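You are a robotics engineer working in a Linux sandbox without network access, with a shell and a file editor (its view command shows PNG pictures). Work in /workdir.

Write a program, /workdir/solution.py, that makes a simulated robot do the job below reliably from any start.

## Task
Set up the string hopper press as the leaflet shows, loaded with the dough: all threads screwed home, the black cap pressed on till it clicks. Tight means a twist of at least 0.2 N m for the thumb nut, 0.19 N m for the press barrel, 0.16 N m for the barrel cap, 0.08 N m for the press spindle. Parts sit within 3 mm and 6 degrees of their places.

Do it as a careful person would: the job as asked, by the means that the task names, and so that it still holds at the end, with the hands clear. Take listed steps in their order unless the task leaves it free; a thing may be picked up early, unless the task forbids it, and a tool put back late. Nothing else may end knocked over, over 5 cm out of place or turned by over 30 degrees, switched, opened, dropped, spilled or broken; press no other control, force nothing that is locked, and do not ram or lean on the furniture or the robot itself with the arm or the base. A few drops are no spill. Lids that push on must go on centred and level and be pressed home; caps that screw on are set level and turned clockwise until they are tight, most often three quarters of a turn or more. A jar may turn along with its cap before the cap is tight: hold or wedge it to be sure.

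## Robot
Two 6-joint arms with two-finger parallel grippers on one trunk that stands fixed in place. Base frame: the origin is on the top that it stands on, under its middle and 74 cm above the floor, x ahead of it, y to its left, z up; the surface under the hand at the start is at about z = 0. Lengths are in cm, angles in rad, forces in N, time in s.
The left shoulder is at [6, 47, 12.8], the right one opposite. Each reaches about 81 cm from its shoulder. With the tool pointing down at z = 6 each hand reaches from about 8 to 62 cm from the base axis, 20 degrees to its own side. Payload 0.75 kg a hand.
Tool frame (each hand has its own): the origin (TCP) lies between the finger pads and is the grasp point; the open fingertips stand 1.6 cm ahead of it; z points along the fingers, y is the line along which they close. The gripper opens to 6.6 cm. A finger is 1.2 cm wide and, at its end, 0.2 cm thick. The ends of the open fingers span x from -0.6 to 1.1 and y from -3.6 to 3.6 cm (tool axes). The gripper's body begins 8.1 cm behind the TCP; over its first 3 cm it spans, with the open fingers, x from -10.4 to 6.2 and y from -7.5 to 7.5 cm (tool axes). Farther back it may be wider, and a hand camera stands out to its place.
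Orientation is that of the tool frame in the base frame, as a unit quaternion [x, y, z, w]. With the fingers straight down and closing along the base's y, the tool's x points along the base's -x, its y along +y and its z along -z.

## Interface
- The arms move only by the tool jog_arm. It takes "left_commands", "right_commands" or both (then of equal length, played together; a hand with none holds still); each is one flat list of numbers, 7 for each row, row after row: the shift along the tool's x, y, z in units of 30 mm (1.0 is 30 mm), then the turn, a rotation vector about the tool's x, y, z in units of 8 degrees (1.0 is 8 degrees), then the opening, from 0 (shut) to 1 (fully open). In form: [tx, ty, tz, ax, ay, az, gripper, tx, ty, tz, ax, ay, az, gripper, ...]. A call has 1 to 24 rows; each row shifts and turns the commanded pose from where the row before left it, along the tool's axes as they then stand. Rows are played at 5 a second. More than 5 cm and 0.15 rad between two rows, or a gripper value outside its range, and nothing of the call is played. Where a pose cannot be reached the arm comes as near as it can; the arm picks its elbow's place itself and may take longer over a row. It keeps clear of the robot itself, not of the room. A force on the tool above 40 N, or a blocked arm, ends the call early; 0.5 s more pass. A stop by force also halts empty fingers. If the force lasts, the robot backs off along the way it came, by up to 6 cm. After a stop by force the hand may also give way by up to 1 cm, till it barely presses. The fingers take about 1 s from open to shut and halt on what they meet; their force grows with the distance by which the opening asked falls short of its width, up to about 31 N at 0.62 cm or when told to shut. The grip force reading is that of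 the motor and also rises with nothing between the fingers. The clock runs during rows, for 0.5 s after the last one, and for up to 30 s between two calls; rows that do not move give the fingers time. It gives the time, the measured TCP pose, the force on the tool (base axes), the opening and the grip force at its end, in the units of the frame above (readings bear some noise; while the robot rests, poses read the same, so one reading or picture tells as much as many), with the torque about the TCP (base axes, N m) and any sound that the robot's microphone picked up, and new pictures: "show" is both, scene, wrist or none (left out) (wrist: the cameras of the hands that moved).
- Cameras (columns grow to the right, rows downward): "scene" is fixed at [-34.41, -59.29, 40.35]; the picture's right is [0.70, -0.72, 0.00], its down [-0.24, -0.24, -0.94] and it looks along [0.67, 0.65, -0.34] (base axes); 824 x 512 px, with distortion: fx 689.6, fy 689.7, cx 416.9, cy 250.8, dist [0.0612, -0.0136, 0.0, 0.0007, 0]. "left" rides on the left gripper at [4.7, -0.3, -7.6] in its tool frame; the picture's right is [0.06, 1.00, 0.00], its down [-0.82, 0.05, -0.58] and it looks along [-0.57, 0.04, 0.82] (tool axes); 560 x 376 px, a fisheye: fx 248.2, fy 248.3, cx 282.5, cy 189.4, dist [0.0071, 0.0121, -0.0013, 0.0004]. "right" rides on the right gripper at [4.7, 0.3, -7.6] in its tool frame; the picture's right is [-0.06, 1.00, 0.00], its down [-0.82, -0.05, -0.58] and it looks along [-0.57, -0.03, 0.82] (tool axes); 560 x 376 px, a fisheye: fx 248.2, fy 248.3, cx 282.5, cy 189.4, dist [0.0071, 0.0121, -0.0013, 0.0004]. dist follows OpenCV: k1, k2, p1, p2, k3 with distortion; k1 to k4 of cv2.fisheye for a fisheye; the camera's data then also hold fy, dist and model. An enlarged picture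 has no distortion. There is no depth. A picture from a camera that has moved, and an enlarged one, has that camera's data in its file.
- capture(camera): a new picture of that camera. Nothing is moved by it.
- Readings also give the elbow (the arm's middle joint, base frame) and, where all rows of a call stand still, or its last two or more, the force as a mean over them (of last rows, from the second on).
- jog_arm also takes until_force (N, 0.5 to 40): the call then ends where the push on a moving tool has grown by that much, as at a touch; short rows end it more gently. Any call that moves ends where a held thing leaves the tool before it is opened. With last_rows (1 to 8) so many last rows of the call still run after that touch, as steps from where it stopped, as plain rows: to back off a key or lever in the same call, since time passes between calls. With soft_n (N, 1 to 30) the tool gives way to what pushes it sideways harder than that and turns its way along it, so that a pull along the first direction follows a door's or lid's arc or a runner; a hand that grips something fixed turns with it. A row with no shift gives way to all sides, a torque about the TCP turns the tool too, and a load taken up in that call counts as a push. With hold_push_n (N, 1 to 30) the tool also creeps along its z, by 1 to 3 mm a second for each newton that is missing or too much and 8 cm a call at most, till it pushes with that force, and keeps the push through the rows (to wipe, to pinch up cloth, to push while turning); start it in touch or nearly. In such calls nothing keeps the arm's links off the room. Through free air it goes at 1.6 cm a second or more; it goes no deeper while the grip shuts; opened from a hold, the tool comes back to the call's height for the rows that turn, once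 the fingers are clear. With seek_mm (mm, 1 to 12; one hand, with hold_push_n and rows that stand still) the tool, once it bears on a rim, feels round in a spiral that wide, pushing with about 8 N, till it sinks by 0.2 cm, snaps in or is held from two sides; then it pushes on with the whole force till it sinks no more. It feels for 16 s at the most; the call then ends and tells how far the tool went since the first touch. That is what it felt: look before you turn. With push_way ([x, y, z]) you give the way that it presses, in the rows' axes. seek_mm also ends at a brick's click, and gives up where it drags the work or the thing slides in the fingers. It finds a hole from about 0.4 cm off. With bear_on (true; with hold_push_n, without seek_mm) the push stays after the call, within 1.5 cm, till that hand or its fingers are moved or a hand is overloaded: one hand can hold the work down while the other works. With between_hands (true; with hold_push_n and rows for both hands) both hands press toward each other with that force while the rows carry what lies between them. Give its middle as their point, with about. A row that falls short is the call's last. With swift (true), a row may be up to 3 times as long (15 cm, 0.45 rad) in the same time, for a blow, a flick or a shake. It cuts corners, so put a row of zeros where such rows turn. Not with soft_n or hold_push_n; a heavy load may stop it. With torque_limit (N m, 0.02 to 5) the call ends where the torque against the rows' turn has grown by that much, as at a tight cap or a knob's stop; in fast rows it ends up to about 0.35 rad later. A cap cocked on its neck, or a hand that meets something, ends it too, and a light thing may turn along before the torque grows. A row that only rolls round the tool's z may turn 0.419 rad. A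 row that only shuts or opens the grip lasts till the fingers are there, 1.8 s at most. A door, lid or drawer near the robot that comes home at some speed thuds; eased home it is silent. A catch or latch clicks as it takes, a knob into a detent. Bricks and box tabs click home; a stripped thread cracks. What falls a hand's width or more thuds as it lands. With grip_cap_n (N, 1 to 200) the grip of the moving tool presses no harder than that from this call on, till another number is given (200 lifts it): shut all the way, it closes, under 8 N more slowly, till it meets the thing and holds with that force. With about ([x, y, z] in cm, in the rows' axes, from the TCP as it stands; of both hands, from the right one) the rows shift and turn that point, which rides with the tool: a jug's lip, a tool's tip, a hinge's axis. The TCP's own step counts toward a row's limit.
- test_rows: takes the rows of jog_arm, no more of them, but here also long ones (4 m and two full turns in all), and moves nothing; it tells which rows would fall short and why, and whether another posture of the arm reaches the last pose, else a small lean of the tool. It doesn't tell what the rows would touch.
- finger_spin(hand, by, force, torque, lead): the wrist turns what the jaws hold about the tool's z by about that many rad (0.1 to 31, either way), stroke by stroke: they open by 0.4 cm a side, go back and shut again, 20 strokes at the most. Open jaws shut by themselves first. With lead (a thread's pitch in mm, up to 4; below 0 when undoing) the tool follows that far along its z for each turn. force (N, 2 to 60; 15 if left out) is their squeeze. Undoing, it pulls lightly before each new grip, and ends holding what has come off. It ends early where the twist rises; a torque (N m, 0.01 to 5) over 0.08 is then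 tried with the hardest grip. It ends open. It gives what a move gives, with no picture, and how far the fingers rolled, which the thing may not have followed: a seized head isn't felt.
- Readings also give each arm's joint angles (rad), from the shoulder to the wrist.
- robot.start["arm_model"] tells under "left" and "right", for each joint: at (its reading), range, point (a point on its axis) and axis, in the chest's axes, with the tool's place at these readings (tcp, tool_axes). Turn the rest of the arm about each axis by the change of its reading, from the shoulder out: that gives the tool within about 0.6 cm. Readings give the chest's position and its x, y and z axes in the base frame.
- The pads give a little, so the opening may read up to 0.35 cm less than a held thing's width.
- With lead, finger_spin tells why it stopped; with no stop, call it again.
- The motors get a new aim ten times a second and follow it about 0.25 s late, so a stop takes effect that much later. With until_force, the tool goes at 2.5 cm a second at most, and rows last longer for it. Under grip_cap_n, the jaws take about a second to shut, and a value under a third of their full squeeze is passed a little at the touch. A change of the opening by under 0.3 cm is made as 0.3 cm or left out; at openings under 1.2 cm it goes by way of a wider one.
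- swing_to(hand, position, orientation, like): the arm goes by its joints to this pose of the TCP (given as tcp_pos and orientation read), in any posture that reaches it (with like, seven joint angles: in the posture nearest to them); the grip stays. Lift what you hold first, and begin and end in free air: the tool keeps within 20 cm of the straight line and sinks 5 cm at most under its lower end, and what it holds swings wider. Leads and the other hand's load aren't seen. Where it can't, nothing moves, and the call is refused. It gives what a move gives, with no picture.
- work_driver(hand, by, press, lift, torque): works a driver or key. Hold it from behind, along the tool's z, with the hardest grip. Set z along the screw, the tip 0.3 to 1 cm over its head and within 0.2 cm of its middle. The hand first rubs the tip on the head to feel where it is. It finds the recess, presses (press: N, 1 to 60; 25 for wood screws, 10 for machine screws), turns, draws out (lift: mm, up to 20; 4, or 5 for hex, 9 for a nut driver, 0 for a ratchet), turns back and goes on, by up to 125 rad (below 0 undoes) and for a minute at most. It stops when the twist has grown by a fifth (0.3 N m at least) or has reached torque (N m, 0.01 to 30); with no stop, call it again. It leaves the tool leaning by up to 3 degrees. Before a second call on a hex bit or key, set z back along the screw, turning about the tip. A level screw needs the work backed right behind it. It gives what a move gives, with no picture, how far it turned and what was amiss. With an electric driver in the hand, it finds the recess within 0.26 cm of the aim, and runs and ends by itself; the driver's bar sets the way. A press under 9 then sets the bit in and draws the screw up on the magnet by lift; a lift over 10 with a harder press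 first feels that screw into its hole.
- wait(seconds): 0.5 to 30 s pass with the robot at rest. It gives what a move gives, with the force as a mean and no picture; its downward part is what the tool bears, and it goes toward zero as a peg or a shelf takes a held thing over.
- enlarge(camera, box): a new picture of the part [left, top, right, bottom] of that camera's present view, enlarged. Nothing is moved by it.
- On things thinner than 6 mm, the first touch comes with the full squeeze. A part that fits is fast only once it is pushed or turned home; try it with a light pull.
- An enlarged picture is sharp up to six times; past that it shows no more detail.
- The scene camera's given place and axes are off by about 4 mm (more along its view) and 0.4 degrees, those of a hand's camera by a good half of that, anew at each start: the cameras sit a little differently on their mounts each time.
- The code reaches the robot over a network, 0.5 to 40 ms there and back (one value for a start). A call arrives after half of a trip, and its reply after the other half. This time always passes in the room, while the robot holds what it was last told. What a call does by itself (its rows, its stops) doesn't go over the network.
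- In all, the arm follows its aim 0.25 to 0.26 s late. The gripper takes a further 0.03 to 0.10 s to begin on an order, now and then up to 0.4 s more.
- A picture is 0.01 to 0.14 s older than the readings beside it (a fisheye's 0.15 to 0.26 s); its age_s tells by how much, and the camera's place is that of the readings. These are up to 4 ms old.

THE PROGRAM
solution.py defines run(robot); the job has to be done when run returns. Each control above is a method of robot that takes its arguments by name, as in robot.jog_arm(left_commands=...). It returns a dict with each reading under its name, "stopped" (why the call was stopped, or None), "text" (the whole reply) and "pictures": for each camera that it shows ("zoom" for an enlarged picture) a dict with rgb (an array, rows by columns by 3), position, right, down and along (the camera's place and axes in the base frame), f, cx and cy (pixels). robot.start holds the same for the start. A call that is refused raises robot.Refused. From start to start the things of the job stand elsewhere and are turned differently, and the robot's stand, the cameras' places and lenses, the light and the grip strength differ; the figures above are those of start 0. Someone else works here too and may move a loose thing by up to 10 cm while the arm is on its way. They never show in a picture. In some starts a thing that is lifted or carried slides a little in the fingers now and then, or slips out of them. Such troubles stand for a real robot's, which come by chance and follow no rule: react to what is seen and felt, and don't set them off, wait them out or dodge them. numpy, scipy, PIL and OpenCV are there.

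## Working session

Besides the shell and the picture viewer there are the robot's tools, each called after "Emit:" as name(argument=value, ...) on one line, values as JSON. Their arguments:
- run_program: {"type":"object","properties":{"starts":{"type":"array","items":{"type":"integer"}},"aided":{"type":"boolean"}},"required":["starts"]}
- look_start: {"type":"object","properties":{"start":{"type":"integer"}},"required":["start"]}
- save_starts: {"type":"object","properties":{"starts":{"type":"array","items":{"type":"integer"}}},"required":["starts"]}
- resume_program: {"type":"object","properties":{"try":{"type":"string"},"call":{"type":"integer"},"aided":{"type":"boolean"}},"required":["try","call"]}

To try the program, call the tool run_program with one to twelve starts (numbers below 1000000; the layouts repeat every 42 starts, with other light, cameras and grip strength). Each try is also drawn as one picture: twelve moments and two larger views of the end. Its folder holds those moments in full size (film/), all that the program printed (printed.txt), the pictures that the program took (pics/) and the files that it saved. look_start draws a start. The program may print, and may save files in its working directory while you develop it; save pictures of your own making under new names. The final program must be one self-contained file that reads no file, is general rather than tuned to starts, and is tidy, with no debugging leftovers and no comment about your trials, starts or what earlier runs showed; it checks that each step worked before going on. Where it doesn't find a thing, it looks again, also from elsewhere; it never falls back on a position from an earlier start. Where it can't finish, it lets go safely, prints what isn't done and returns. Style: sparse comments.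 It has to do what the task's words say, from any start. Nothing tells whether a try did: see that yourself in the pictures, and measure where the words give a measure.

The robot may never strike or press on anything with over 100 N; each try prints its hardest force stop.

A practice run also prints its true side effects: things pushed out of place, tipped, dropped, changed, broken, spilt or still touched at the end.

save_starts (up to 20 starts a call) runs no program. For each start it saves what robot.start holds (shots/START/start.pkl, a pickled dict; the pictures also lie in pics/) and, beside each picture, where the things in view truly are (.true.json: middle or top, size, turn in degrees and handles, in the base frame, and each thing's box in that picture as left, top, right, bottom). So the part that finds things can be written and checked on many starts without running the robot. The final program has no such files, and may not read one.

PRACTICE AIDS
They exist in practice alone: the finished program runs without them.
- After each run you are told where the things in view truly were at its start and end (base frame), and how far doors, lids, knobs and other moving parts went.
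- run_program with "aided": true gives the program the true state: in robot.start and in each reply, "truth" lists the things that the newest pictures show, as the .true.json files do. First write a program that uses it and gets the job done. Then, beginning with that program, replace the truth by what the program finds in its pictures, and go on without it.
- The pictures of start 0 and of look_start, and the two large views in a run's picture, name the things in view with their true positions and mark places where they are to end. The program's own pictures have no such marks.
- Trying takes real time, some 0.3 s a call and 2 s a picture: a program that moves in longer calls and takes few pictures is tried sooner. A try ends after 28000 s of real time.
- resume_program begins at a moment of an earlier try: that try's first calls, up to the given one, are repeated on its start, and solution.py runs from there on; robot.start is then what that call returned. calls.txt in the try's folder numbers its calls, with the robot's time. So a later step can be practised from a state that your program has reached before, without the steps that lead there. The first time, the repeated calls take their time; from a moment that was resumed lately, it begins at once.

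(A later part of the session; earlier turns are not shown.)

```bash
cd /workdir && ls src dev runs | head -100 && wc -l src/*.py && cat src/e_arm.py
```

```text
dev:
__pycache__
aid.py
aid_old.py
all.sh
armfit.py
basic.py
bias.py
bundle.py
cfg.py
cls13.py
d13.py
data.py
dims.py
drop.py
dry.py
drypatch.py
exp_nut.py
fake.py
fing.py
fingfit.py
fits.py
geo.py
hue.py
lib.py
log.txt
looks.py
m_data.py
m_mech.py
m_nut.py
m_probe.py
m_self.py
mech.py
mont.py
parts13.py
pnp13.py
r20.py
self15.py
selfc.py
showp.py
shuf.py
sinks.py
sub.py
tight.py
tmp.py
why.py
why15.py

runs:
001_start0
003_start0
005_start1
005_start14
005_start19
005_start4
005_start7
005_start8
006_start3
007_start3
008_start16
008_start17
008_start5
008_start8
009_start0
009_start19
009_start8
010_start0
010_start5
010_start8
011_start8
012_start12
012_start17
012_start2
012_start3
012_start7
012_start8
013_start17
013_start2
013_start3
013_start7
013_start8
014_start13
014_start2
014_start3
015_start3
016_start13
016_start2
016_start3
017_start2
018_start2
019_start2
020_start2
021_start13
021_start2
021_start3
022_start13
022_start3
022_start8
023_start0
023_start1
   103 src/a_geometry.py
   192 src/b_solids.py
    69 src/c_parts.py
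   250 src/d_view.py
   363 src/e_arm.py
   253 src/f_room.py
   190 src/g_sight.py
   388 src/g_spot.py
   324 src/h_hands.py
   146 src/i_base.py
   416 src/j_job.py
  2694 total


# ---------------------------------------------------------------- arms

class Trouble(Exception):
    """A step went wrong and may be tried again."""


UPPER_ARM, FOREARM, HAND, CROOK, WIDEST = 30.585, 29.97, 19.97, 0.1958, 6.6
LOWEST = np.array([-3.0, -1.75, 0.36, -2.2, 0.2, -3.0])
HIGHEST = np.array([3.0, 1.17, 3.0, 2.2, 2.16, 3.0])
LEVERS = np.array([45.0, 45, 35, 20, 20, 8])
SAG = {"barrel": 15, "cap": 11, "bridge": 10, "piston": 6}


def about(angle, i, j):
    R = np.zeros(np.shape(angle) + (3, 3))
    R[..., i, i] = R[..., j, j] = np.cos(angle)
    R[..., j, i], R[..., i, j], R[..., 3 - i - j, 3 - i - j] = np.sin(angle), -np.sin(angle), 1
    return R


def about_y(angle):
    return about(angle, 2, 0)


def about_z(angle):
    return about(angle, 0, 1)


class Arm:
    """One arm. Joints are as the motors read them; poses are where the tool truly is."""

    def __init__(self, robot, hand, arms):
        self.robot, self.hand, self.arms = robot, hand, arms
        self.side = 1 if hand == "left" else -1
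        self.signs = np.array([-self.side, 1, 1, -self.side, 1, -self.side])
        self.shoulder = np.add(robot.start["arm_model"][hand]["point"][1], robot.start["chest position"])
        self.faults = np.zeros(FAULTS.shape)
        self.read(robot.start)
        self.lens = View(robot.start["pictures"][hand])
        self.bracket = inverse(self.bare(self.q)[0]) @ self.lens.pose
        self.aim, self.drift, self.synced = self.q.copy(), np.zeros(6), False
        self.opening = min(self.gap / WIDEST, 1.0)
        self.load, self.clicked, self.slipped = None, False, False

    @property
    def mount(self):
        return frame(turn(self.faults[13:]), self.faults[10:13]) @ self.bracket

    def read(self, reply):
        key = self.hand + "_"
        if key + "joint angles" not in reply:
            return
        q = np.delete(reply[key + "joint angles"], 2) * self.signs
        J = self.jacobian(q)[:3]
        miss = reply[key + "tcp_pos"] - self.bare(q)[0][:3, 3]
        self.q = q + J.T @ np.linalg.solve(J @ J.T + 1500 * np.eye(3), miss)
        self.gap, self.squeeze = reply[key + "finger_gap"], reply[key + "finger_force"]
        self.force = np.array(reply.get(key + "mean force", reply[key + "ft_force"]))
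        self.twist = -np.dot(reply[key + "torque"], self.bare(q)[0][:3, 2])

    def bare(self, q):
        """Tool frames, elbows and wrists for ideal joints."""
        q = np.asarray(q, float)
        swivel = about_z(q[..., 0])
        elbow = self.shoulder + UPPER_ARM * (swivel @ about_y(q[..., 1] + CROOK))[..., 2]
        R = swivel @ about_y(q[..., 1] + q[..., 2])
        wrist = elbow + FOREARM * R[..., 2]
        R = R @ about_z(q[..., 3]) @ about_y(q[..., 4]) @ about_z(q[..., 5])
        M = np.zeros(q.shape[:-1] + (4, 4))
        M[..., :3, :3], M[..., :3, 3], M[..., 3, 3] = R, wrist + HAND * R[..., 2], 1
        return M, elbow, wrist

    def true_joints(self, q, faults=None):
        return q + fault_terms(np.asarray(q, float)) @ (self.faults if faults is None else faults)

    def tool(self, q=None):
        return self.bare(self.true_joints(self.q if q is None else q))[0]

    def jacobian(self, q):
        M = self.bare(q + 1e-5 * np.eye(7, 6, -1))[0]
        w = (M[1:, :3, :3] @ M[0, :3, :3].T)[:, [2, 0, 1], [1, 2, 0]]
        return np.c_[M[1:, :3, 3] - M[0, :3, 3], w].T * 1e5

    def solve(self, M):
        """Joints for true tool poses, and whether they lie within the arm's range."""
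        M = np.asarray(M)
        w = M[..., :3, 3] - HAND * M[..., :3, 2] - self.shoulder
        swivel = np.arctan2(w[..., 1], w[..., 0])
        bend = np.arccos(np.clip(((w ** 2).sum(-1) - UPPER_ARM ** 2 - FOREARM ** 2) / (2 * UPPER_ARM * FOREARM), -1, 1))
        upper = (np.arctan2(norm(w[..., :2], axis=-1), w[..., 2])
                 - np.arctan2(FOREARM * np.sin(bend), UPPER_ARM + FOREARM * np.cos(bend)))
        R = np.swapaxes(about_z(swivel) @ about_y(upper + bend), -1, -2) @ M[..., :3, :3]
        ideal = np.stack([swivel, upper - CROOK, bend + CROOK, np.arctan2(R[..., 1, 2], R[..., 0, 2]),
                          np.arccos(np.clip(R[..., 2, 2], -1, 1)), np.arctan2(R[..., 2, 1], -R[..., 2, 0])], -1)
        q = ideal
        for _ in range(3):
            q = q + ideal - self.true_joints(q)
        return q, ((q > LOWEST) & (q < HIGHEST)).all(-1) & (bend > 0.05)

    def call(self, name, **arguments):
        try:
            reply = getattr(self.robot, name)(**arguments)
        except self.robot.Refused as refusal:
            raise Trouble(f"{name} was refused: {refusal}") from None
        for arm in self.arms:
            arm.read(reply)
        self.clicked |= any(line.startswith("heard") and ("snap" in line or "click" in line)
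                            for line in reply["text"].split("\n"))
        self.slipped |= "left the tool" in (reply["stopped"] or "")
        return reply

    def lose_aim(self):
        self.aim, self.drift, self.synced = self.q.copy(), np.zeros(6), False

    def sync(self):
        """In free air: names the present pose as the commanded one, so that it is known again."""
        if not self.synced:
            aim = self.q + self.play(self.q).mean(0)
            M = self.bare(aim)[0]
            try:
                self.call("swing_to", hand=self.hand, position=M[:3, 3].tolist(),
                          orientation=Rotation.from_matrix(M[:3, :3]).as_quat().tolist(),
                          like=np.insert(aim * self.signs, 2, 0).tolist())
            except Trouble:
                return
            self.aim, self.drift, self.synced = aim, np.zeros(6), True

    def row(self, step):
        return [*(step[:3, 3] / 3), *(turn_vector(step) / (8 * DEG)), self.opening]

    def permits(self, path, stray):
        """Asks whether the robot would let the arm pass these joints, and stray by some cm from the last."""
        lead_in = np.linspace(self.aim, path[0], 6, endpoint=False)
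        poses = list(self.bare(np.r_[lead_in, path])[0])
        poses += [moved(poses[-1], stray * way) for way in (X, Y, -X, -Y)]
        rows = [self.row(inverse(a) @ b) for a, b in zip(poses, poses[1:])]
        text = self.call("test_rows", **{self.hand + "_commands": np.ravel(rows).tolist()})["text"]
        short = re.search(r"fall short: rows? ([\d, ]+)", text)
        return not short or int(re.findall(r"\d+", short[1])[-1]) < len(lead_in)

    def play(self, q):
        """By how much the aim has to lead each joint before it slides down and before it slides up."""
        reach = UPPER_ARM * np.sin(q[1] + CROOK) + FOREARM * np.sin(q[1] + q[2])
        sag = SAG.get(self.load.kind, 0) if self.load else 0
        return 1e-3 * np.array([[-3, -8 - 0.72 * reach - sag, -14, -3.5, -5, -4], [3, -sag, 0, 3.5, 5, 4]])

    def send(self, aims, **options):
        """Plays joint aims as rows, one each fifth of a second."""
        reply = None
        while len(aims):
            rows, here, last = [], self.bare(self.aim)[0], self.aim
            while len(aims) and len(rows) < 24:
                for share in 0.7 ** np.arange(12):
                    aim = last + share * (aims[0] - last)
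                    step = inverse(here) @ self.bare(aim)[0]
                    if norm(step[:3, 3]) < 4.8 and norm(turn_vector(step)) < 0.147:
                        break
                aims = aims[1:] if share == 1 else aims
                rows.append(self.row(step))
                here, last = here @ step, aim
            reply = self.call("jog_arm", **{self.hand + "_commands": np.ravel(rows).tolist()}, **options)
            self.aim = last
            if reply["stopped"] or "as far as the arm can" in reply["text"]:
                self.lose_aim()
                raise Trouble(f"the {self.hand} arm was stopped: {reply['stopped'] or 'out of reach'}")
        return reply

    def follow(self, path, speed=3.0, **options):
        """Moves through joint waypoints at up to `speed` cm a row, leading each joint by its friction."""
        points = [self.q]
        for q in path:
            points += list(np.linspace(points[-1], q, 2 + int(abs(q - points[-1]).max() / 0.03))[1:])
        points = np.array(points)
        M = self.bare(points)[0]
        turns = Rotation.from_matrix(np.swapaxes(M[1:, :3, :3], 1, 2) @ M[:-1, :3, :3]).magnitude()
        cost = np.r_[0, np.cumsum(np.maximum(norm(np.diff(M[:, :3, 3], axis=0), axis=1) / speed, turns / 0.135) + 1e-9)]
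        count = int(cost[-1] + 1)
        pace = np.r_[0.3, 0.7, np.ones(count - 2), 0.7, 0.3] if count > 2 else np.ones(count)
        marks = np.cumsum(pace) / pace.sum() * cost[-1]
        aims, lead, before = [], self.aim - self.q, self.q
        for q in np.stack([np.interp(marks, cost, joint) for joint in points.T], 1):
            low, high = self.play(q) + self.drift
            lead = np.where(q - before > 3e-4, high, np.where(q - before < -3e-4, low, np.clip(lead, low, high)))
            aims.append(q + lead)
            before = q
        return self.send(aims + aims[-1:], **options)

    def line(self, goal, speed=1.5, **options):
        start = self.tool()
        step = difference(goal, start)
        shares = np.linspace(0, 1, 2 + int(norm(step[:3]) / 1.5 + norm(step[3:]) / 0.15))[1:]
        path, reached = self.solve([stepped(start, share * step) for share in shares])
        if not reached[-1] or abs(np.diff(np.r_[[self.q], path], axis=0)).max() > 1.0:
            raise Trouble("a straight move leaves the arm's range")
        return self.follow(path, speed, **options)

    def roll(self, angle, rate=0.4, **options):
        """Turns the last joint alone; tells whether a rising twist ended the turn."""
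        count = int(abs(angle) / rate) + 1
        rows = [[0, 0, 0, 0, 0, angle / count / (8 * DEG), self.opening]] * count
        for first in range(0, count, 24):
            reply = self.call("jog_arm", **{self.hand + "_commands": np.ravel(rows[first:first + 24]).tolist()}, **options)
            if reply["stopped"]:
                self.lose_aim()
                return True
        self.aim = self.aim + angle * np.eye(6)[5]
        return False

    def rest(self, rows=1):
        """Takes the strain off the joints, so that they stop creeping."""
        return self.send([self.q + self.play(self.q).mean(0) + self.drift] * rows)

    def settle(self, goal, point=(0, 0, 0), across=0.05, along=0.1, angle=0.01, tries=10, way=Z):
        """Nudges a few joints at a time until a point of the tool is at its goal."""
        stalls, edge = np.zeros(6), np.zeros(6)
        subsets = np.indices((2,) * 6).reshape(6, -1).T[1:]
        W = np.diag([1 / across] * 3 + [1 / angle] * 3)
        W[:3, :3] += np.outer(way, way) * (1 / along - 1 / across)
        for attempt in range(tries + 1):
            here = self.tool()
            miss = W @ difference(goal @ frame(p=point), here @ frame(p=point))
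            if norm(miss) < 1.25 or attempt == tries or attempt and norm(self.force) > 27:
                return
            J = self.jacobian(self.q)
            J[:3] += cross(J[3:].T, here[:3, :3] @ point).T
            A = (W @ J) * subsets[:, None, :]
            At = np.swapaxes(A, 1, 2)
            steps = np.linalg.solve(At @ A + 300 * np.eye(6), (At @ miss)[..., None])
            scatter = (A ** 2).sum((1, 2)) * 0.0007 ** 2
            want = steps[np.argmin((((A @ steps)[..., 0] - miss) ** 2).sum(1) + scatter), :, 0]
            low, high = self.play(self.q) + self.drift
            middle, width, ways, before = (low + high) / 2, (high - low) / 2, np.sign(want), self.q
            lead = np.where(ways == edge, self.aim - before + ways * stalls * 0.12 * width,
                            middle + ways * width * np.where(abs(want) > 0.006, 0.9, 0.65))
            lead = np.clip(np.where(ways == 0, middle, lead), middle - 4 * width, middle + 4 * width)
            self.send([before + want + lead] * 2)
            slid = (self.q - before) * ways > 0.001
            self.drift += np.where(slid, 0.2 * (self.aim - self.q - middle - ways * width), 0)
            stalls, edge = np.where(slid | (ways != edge), 0, stalls) + (~slid), ways

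    def grip(self, gap, force=None, rows=1):
        self.opening = float(np.clip(gap / WIDEST, 0, 1))
        return self.send([self.aim] * rows, **({} if force is None else {"grip_cap_n": force}))

    def picture(self, points=None, margin=8, smallest=70):
        """A fisheye picture, or an enlarged one of the box round some points."""
        if points is None:
            view = View(self.call("capture", camera=self.hand)["pictures"][self.hand])
        else:
            self.lens.pose = self.tool() @ self.mount
            pixels = np.clip(self.lens.project(points), 0, self.lens.size)
            half = np.clip(np.ptp(pixels, axis=0).max() / 2 + margin, smallest / 2, 150)
            middle = np.clip((pixels.min(0) + pixels.max(0)) / 2, half, self.lens.size - half)
            box = np.r_[middle - half, middle + half].round().astype(int).tolist()
            view = View(self.call("enlarge", camera=self.hand, box=box)["pictures"]["zoom"])
        return self.masked(view, self.q, self.gap)

    def masked(self, view, q, gap):
        """Gives a view its true pose and marks what the fingers and the rim of the lens hide."""
        view.pose, view.q, view.gap, view.arm = self.tool(q) @ self.mount, q, gap, self
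        hidden = np.zeros_like(view.free)
        for side in (-1, 1):
            for corners in FINGER_COVER:
                line = np.concatenate(np.linspace(corners, np.roll(corners, -1, 0), 8, axis=1))
                pixels = view.pixels(carry(inverse(self.mount), (line + (0, gap / 2, 0)) * (1, side, 1)))
                cv2.fillPoly(hidden, [np.clip(pixels, -2e4, 2e4).round().astype(np.int32)], 1)
        if view.fisheye is not None:
            rows, columns = np.indices(hidden.shape)
            hidden[np.hypot(columns - view.centre[0], rows - view.centre[1]) > 1.09 * view.f[0]] = 1
        view.free = 1 - cv2.dilate(hidden, np.ones((5, 5), np.uint8))
        return view

    def sight_fingers(self):
        """Finds the camera's true place on the hand from the outlines of the open fingers."""
        self.grip(WIDEST, rows=2)
        lines, views = finger_lines(self.gap), [self.picture()]
        for side in (-1, 1):
            corners = np.array([(1, 0, 1.6), (2, 1.0, -2.5), (-0.6, -0.7, -1)]) + (0, self.gap / 2, 0)
            views.append(self.picture(carry(self.tool(), corners * (1, side, 1)), 14))
        for view in views:
            view.pose, view.free = self.mount, np.ones_like(view.free)
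        wide = views[0]
        points, _, normals, _, _ = outline(wide, lines, np.eye(4), 5.0)
        shifts = np.mgrid[-0.9:0.91:0.06, -0.9:0.91:0.06, -1.4:1.41:0.2].reshape(3, -1).T
        pixels = wide.pixels(carry(inverse(self.mount), points) + shifts[:, None])
        light = cv2.GaussianBlur(np.log(wide.rgb[..., 0] + np.float32(14)), (0, 0), 1.0)
        inside, outside = (cv2.remap(light, (pixels + k * normals).astype(np.float32), None, cv2.INTER_LINEAR)
                           for k in (-2, 2))
        guess = frame(p=self.mount[:3, :3] @ shifts[np.clip(outside - inside, -0.2, 0.5).mean(1).argmax()])
        fit = refine(views[1:], lines, guess, belief(guess, 0.5, 0.003), 7.0, spacing=8.0)
        if fit.score > 0.5:
            self.bracket = inverse(fit.pose) @ self.mount
        return fit.score > 0.5


FINGER_COVER = [np.array(corners) for corners in (
    [(0.82, 0, 1.5), (0.82, 0.2, 1.5), (2.0, 2.7, -4.2), (2.7, 3.3, -5.2), (-0.2, 5.5, -9.5), (-3.4, 2, -9),
     (-2.9, 0.62, -5.4), (-0.18, 0, 1.5)],
    [(0.82, 0, 1.5), (2.7, 0.5, -4.6), (3.3, 0.7, -5.4), (3.3, 3.0, -5.4), (1.8, 4.5, -9), (0.8, 0.5, -9), (-2.9, 0.62, -5.4)])]


def finger_lines(gap):
    edges = (([(0.82, 0.188, 1.5), (1.98, 2.638, -4.2)], (1, 1, 0.3)), ([(-0.18, 0, 1.5), (-2.55, 0.664, -5)], -Y),
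             ([(0.82, 0, 1.5), (-0.18, 0, 1.5)], Z - Y))
    return Shape(*[Wire(np.add(ends, (0, gap / 2, 0)) * (1, side, 1), np.multiply(out, (1, side, 1)))
                   for ends, out in edges for side in (-1, 1)], colour="black")


# likely sizes of six joint offsets, the sag of four joints, and the camera's shift and turn on the hand
FAULTS = np.array([0.02, 0.02, 0.02, 0.05, 0.03, 0.05, 0.015, 0.012, 0.015, 0.008, 0.025, 0.02, 0.05, 0.004, 0.004, 0.002])


def fault_terms(q):
    """How each fault of the arm shows in each joint."""
    upper, fore = q[..., 1] + CROOK, q[..., 1] + q[..., 2]
    sf, cf, s3, c3, s4, c4 = (f(a) for a in (fore, q[..., 3], q[..., 4]) for f in (np.sin, np.cos))
    hand = cf * c3 * s4 + sf * c4
    terms = np.zeros(q.shape[:-1] + (6, len(FAULTS)))
    terms[..., :6] = np.eye(6)
    terms[..., 1, 6], terms[..., 2, 7] = np.sin(upper) + 0.7 * sf + 0.2 * hand - 1, sf + 0.3 * hand - 1
    terms[..., 3, 8], terms[..., 4, 9] = -sf * s3 * s4, sf * c3 * c4 + cf * s4
    return terms


class Sightings:
    """Views of the base, from which the faults of both arms are worked out."""

    def __init__(self, arms):
        self.arms, self.seen, self.places = arms, [], []

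    def add(self, view, fit, anew=False):
        if anew or not self.places:
            self.places.append(np.r_[fit.pose[:2, 3], np.arctan2(fit.pose[1, 0], fit.pose[0, 0])])
        spread = np.linalg.inv(fit.information + 1e-3 * np.eye(6)) + np.diag([0.06 ** 2] * 3 + [0.003 ** 2] * 3)
        self.seen.append((self.arms.index(view.arm), len(self.places) - 1, view.q, inverse(view.pose) @ fit.pose,
                          np.linalg.cholesky(np.linalg.inv(spread)).T))

    def solve(self):
        """Returns where the base stands."""
        size = len(FAULTS)
        x = np.concatenate([arm.faults for arm in self.arms] + self.places)
        prior = np.r_[1 / FAULTS, 1 / FAULTS, np.full(len(x) - 2 * size, 1e-3)] ** 2
        for _ in range(4):
            H, g = np.diag(prior), -prior * x * (np.arange(len(x)) < 2 * size)
            for k, epoch, q, relative, weight in self.seen:
                arm, own, place = self.arms[k], slice(k * size, (k + 1) * size), 2 * size + 3 * epoch
                joints = arm.true_joints(q, x[own])
                tool = arm.bare(joints)[0]
                seen = tool @ frame(turn(x[own][13:]), x[own][10:13]) @ arm.bracket @ relative
                miss = weight @ difference(shift(*x[place:place + 2]) @ spin(x[place + 2]), seen)
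                slope, J = np.zeros((6, len(x))), arm.jacobian(joints) @ fault_terms(q)
                J[:3, 10:13] = J[3:, 13:] = tool[:3, :3]
                J[:3] += cross(J[3:].T, seen[:3, 3] - tool[:3, 3]).T
                slope[:, own], slope[[0, 1, 5], place + np.arange(3)] = J, -1
                slope, trust = weight @ slope, 1 / (1 + miss @ miss / 30)
                H, g = H + trust * slope.T @ slope, g + trust * slope.T @ miss
            x = x + np.linalg.solve(H, g)
        for k, arm in enumerate(self.arms):
            arm.faults = x[k * size:(k + 1) * size]
        self.places = list(x[2 * size:].reshape(-1, 3))
        return shift(*x[-3:-1]) @ spin(x[-1])
```

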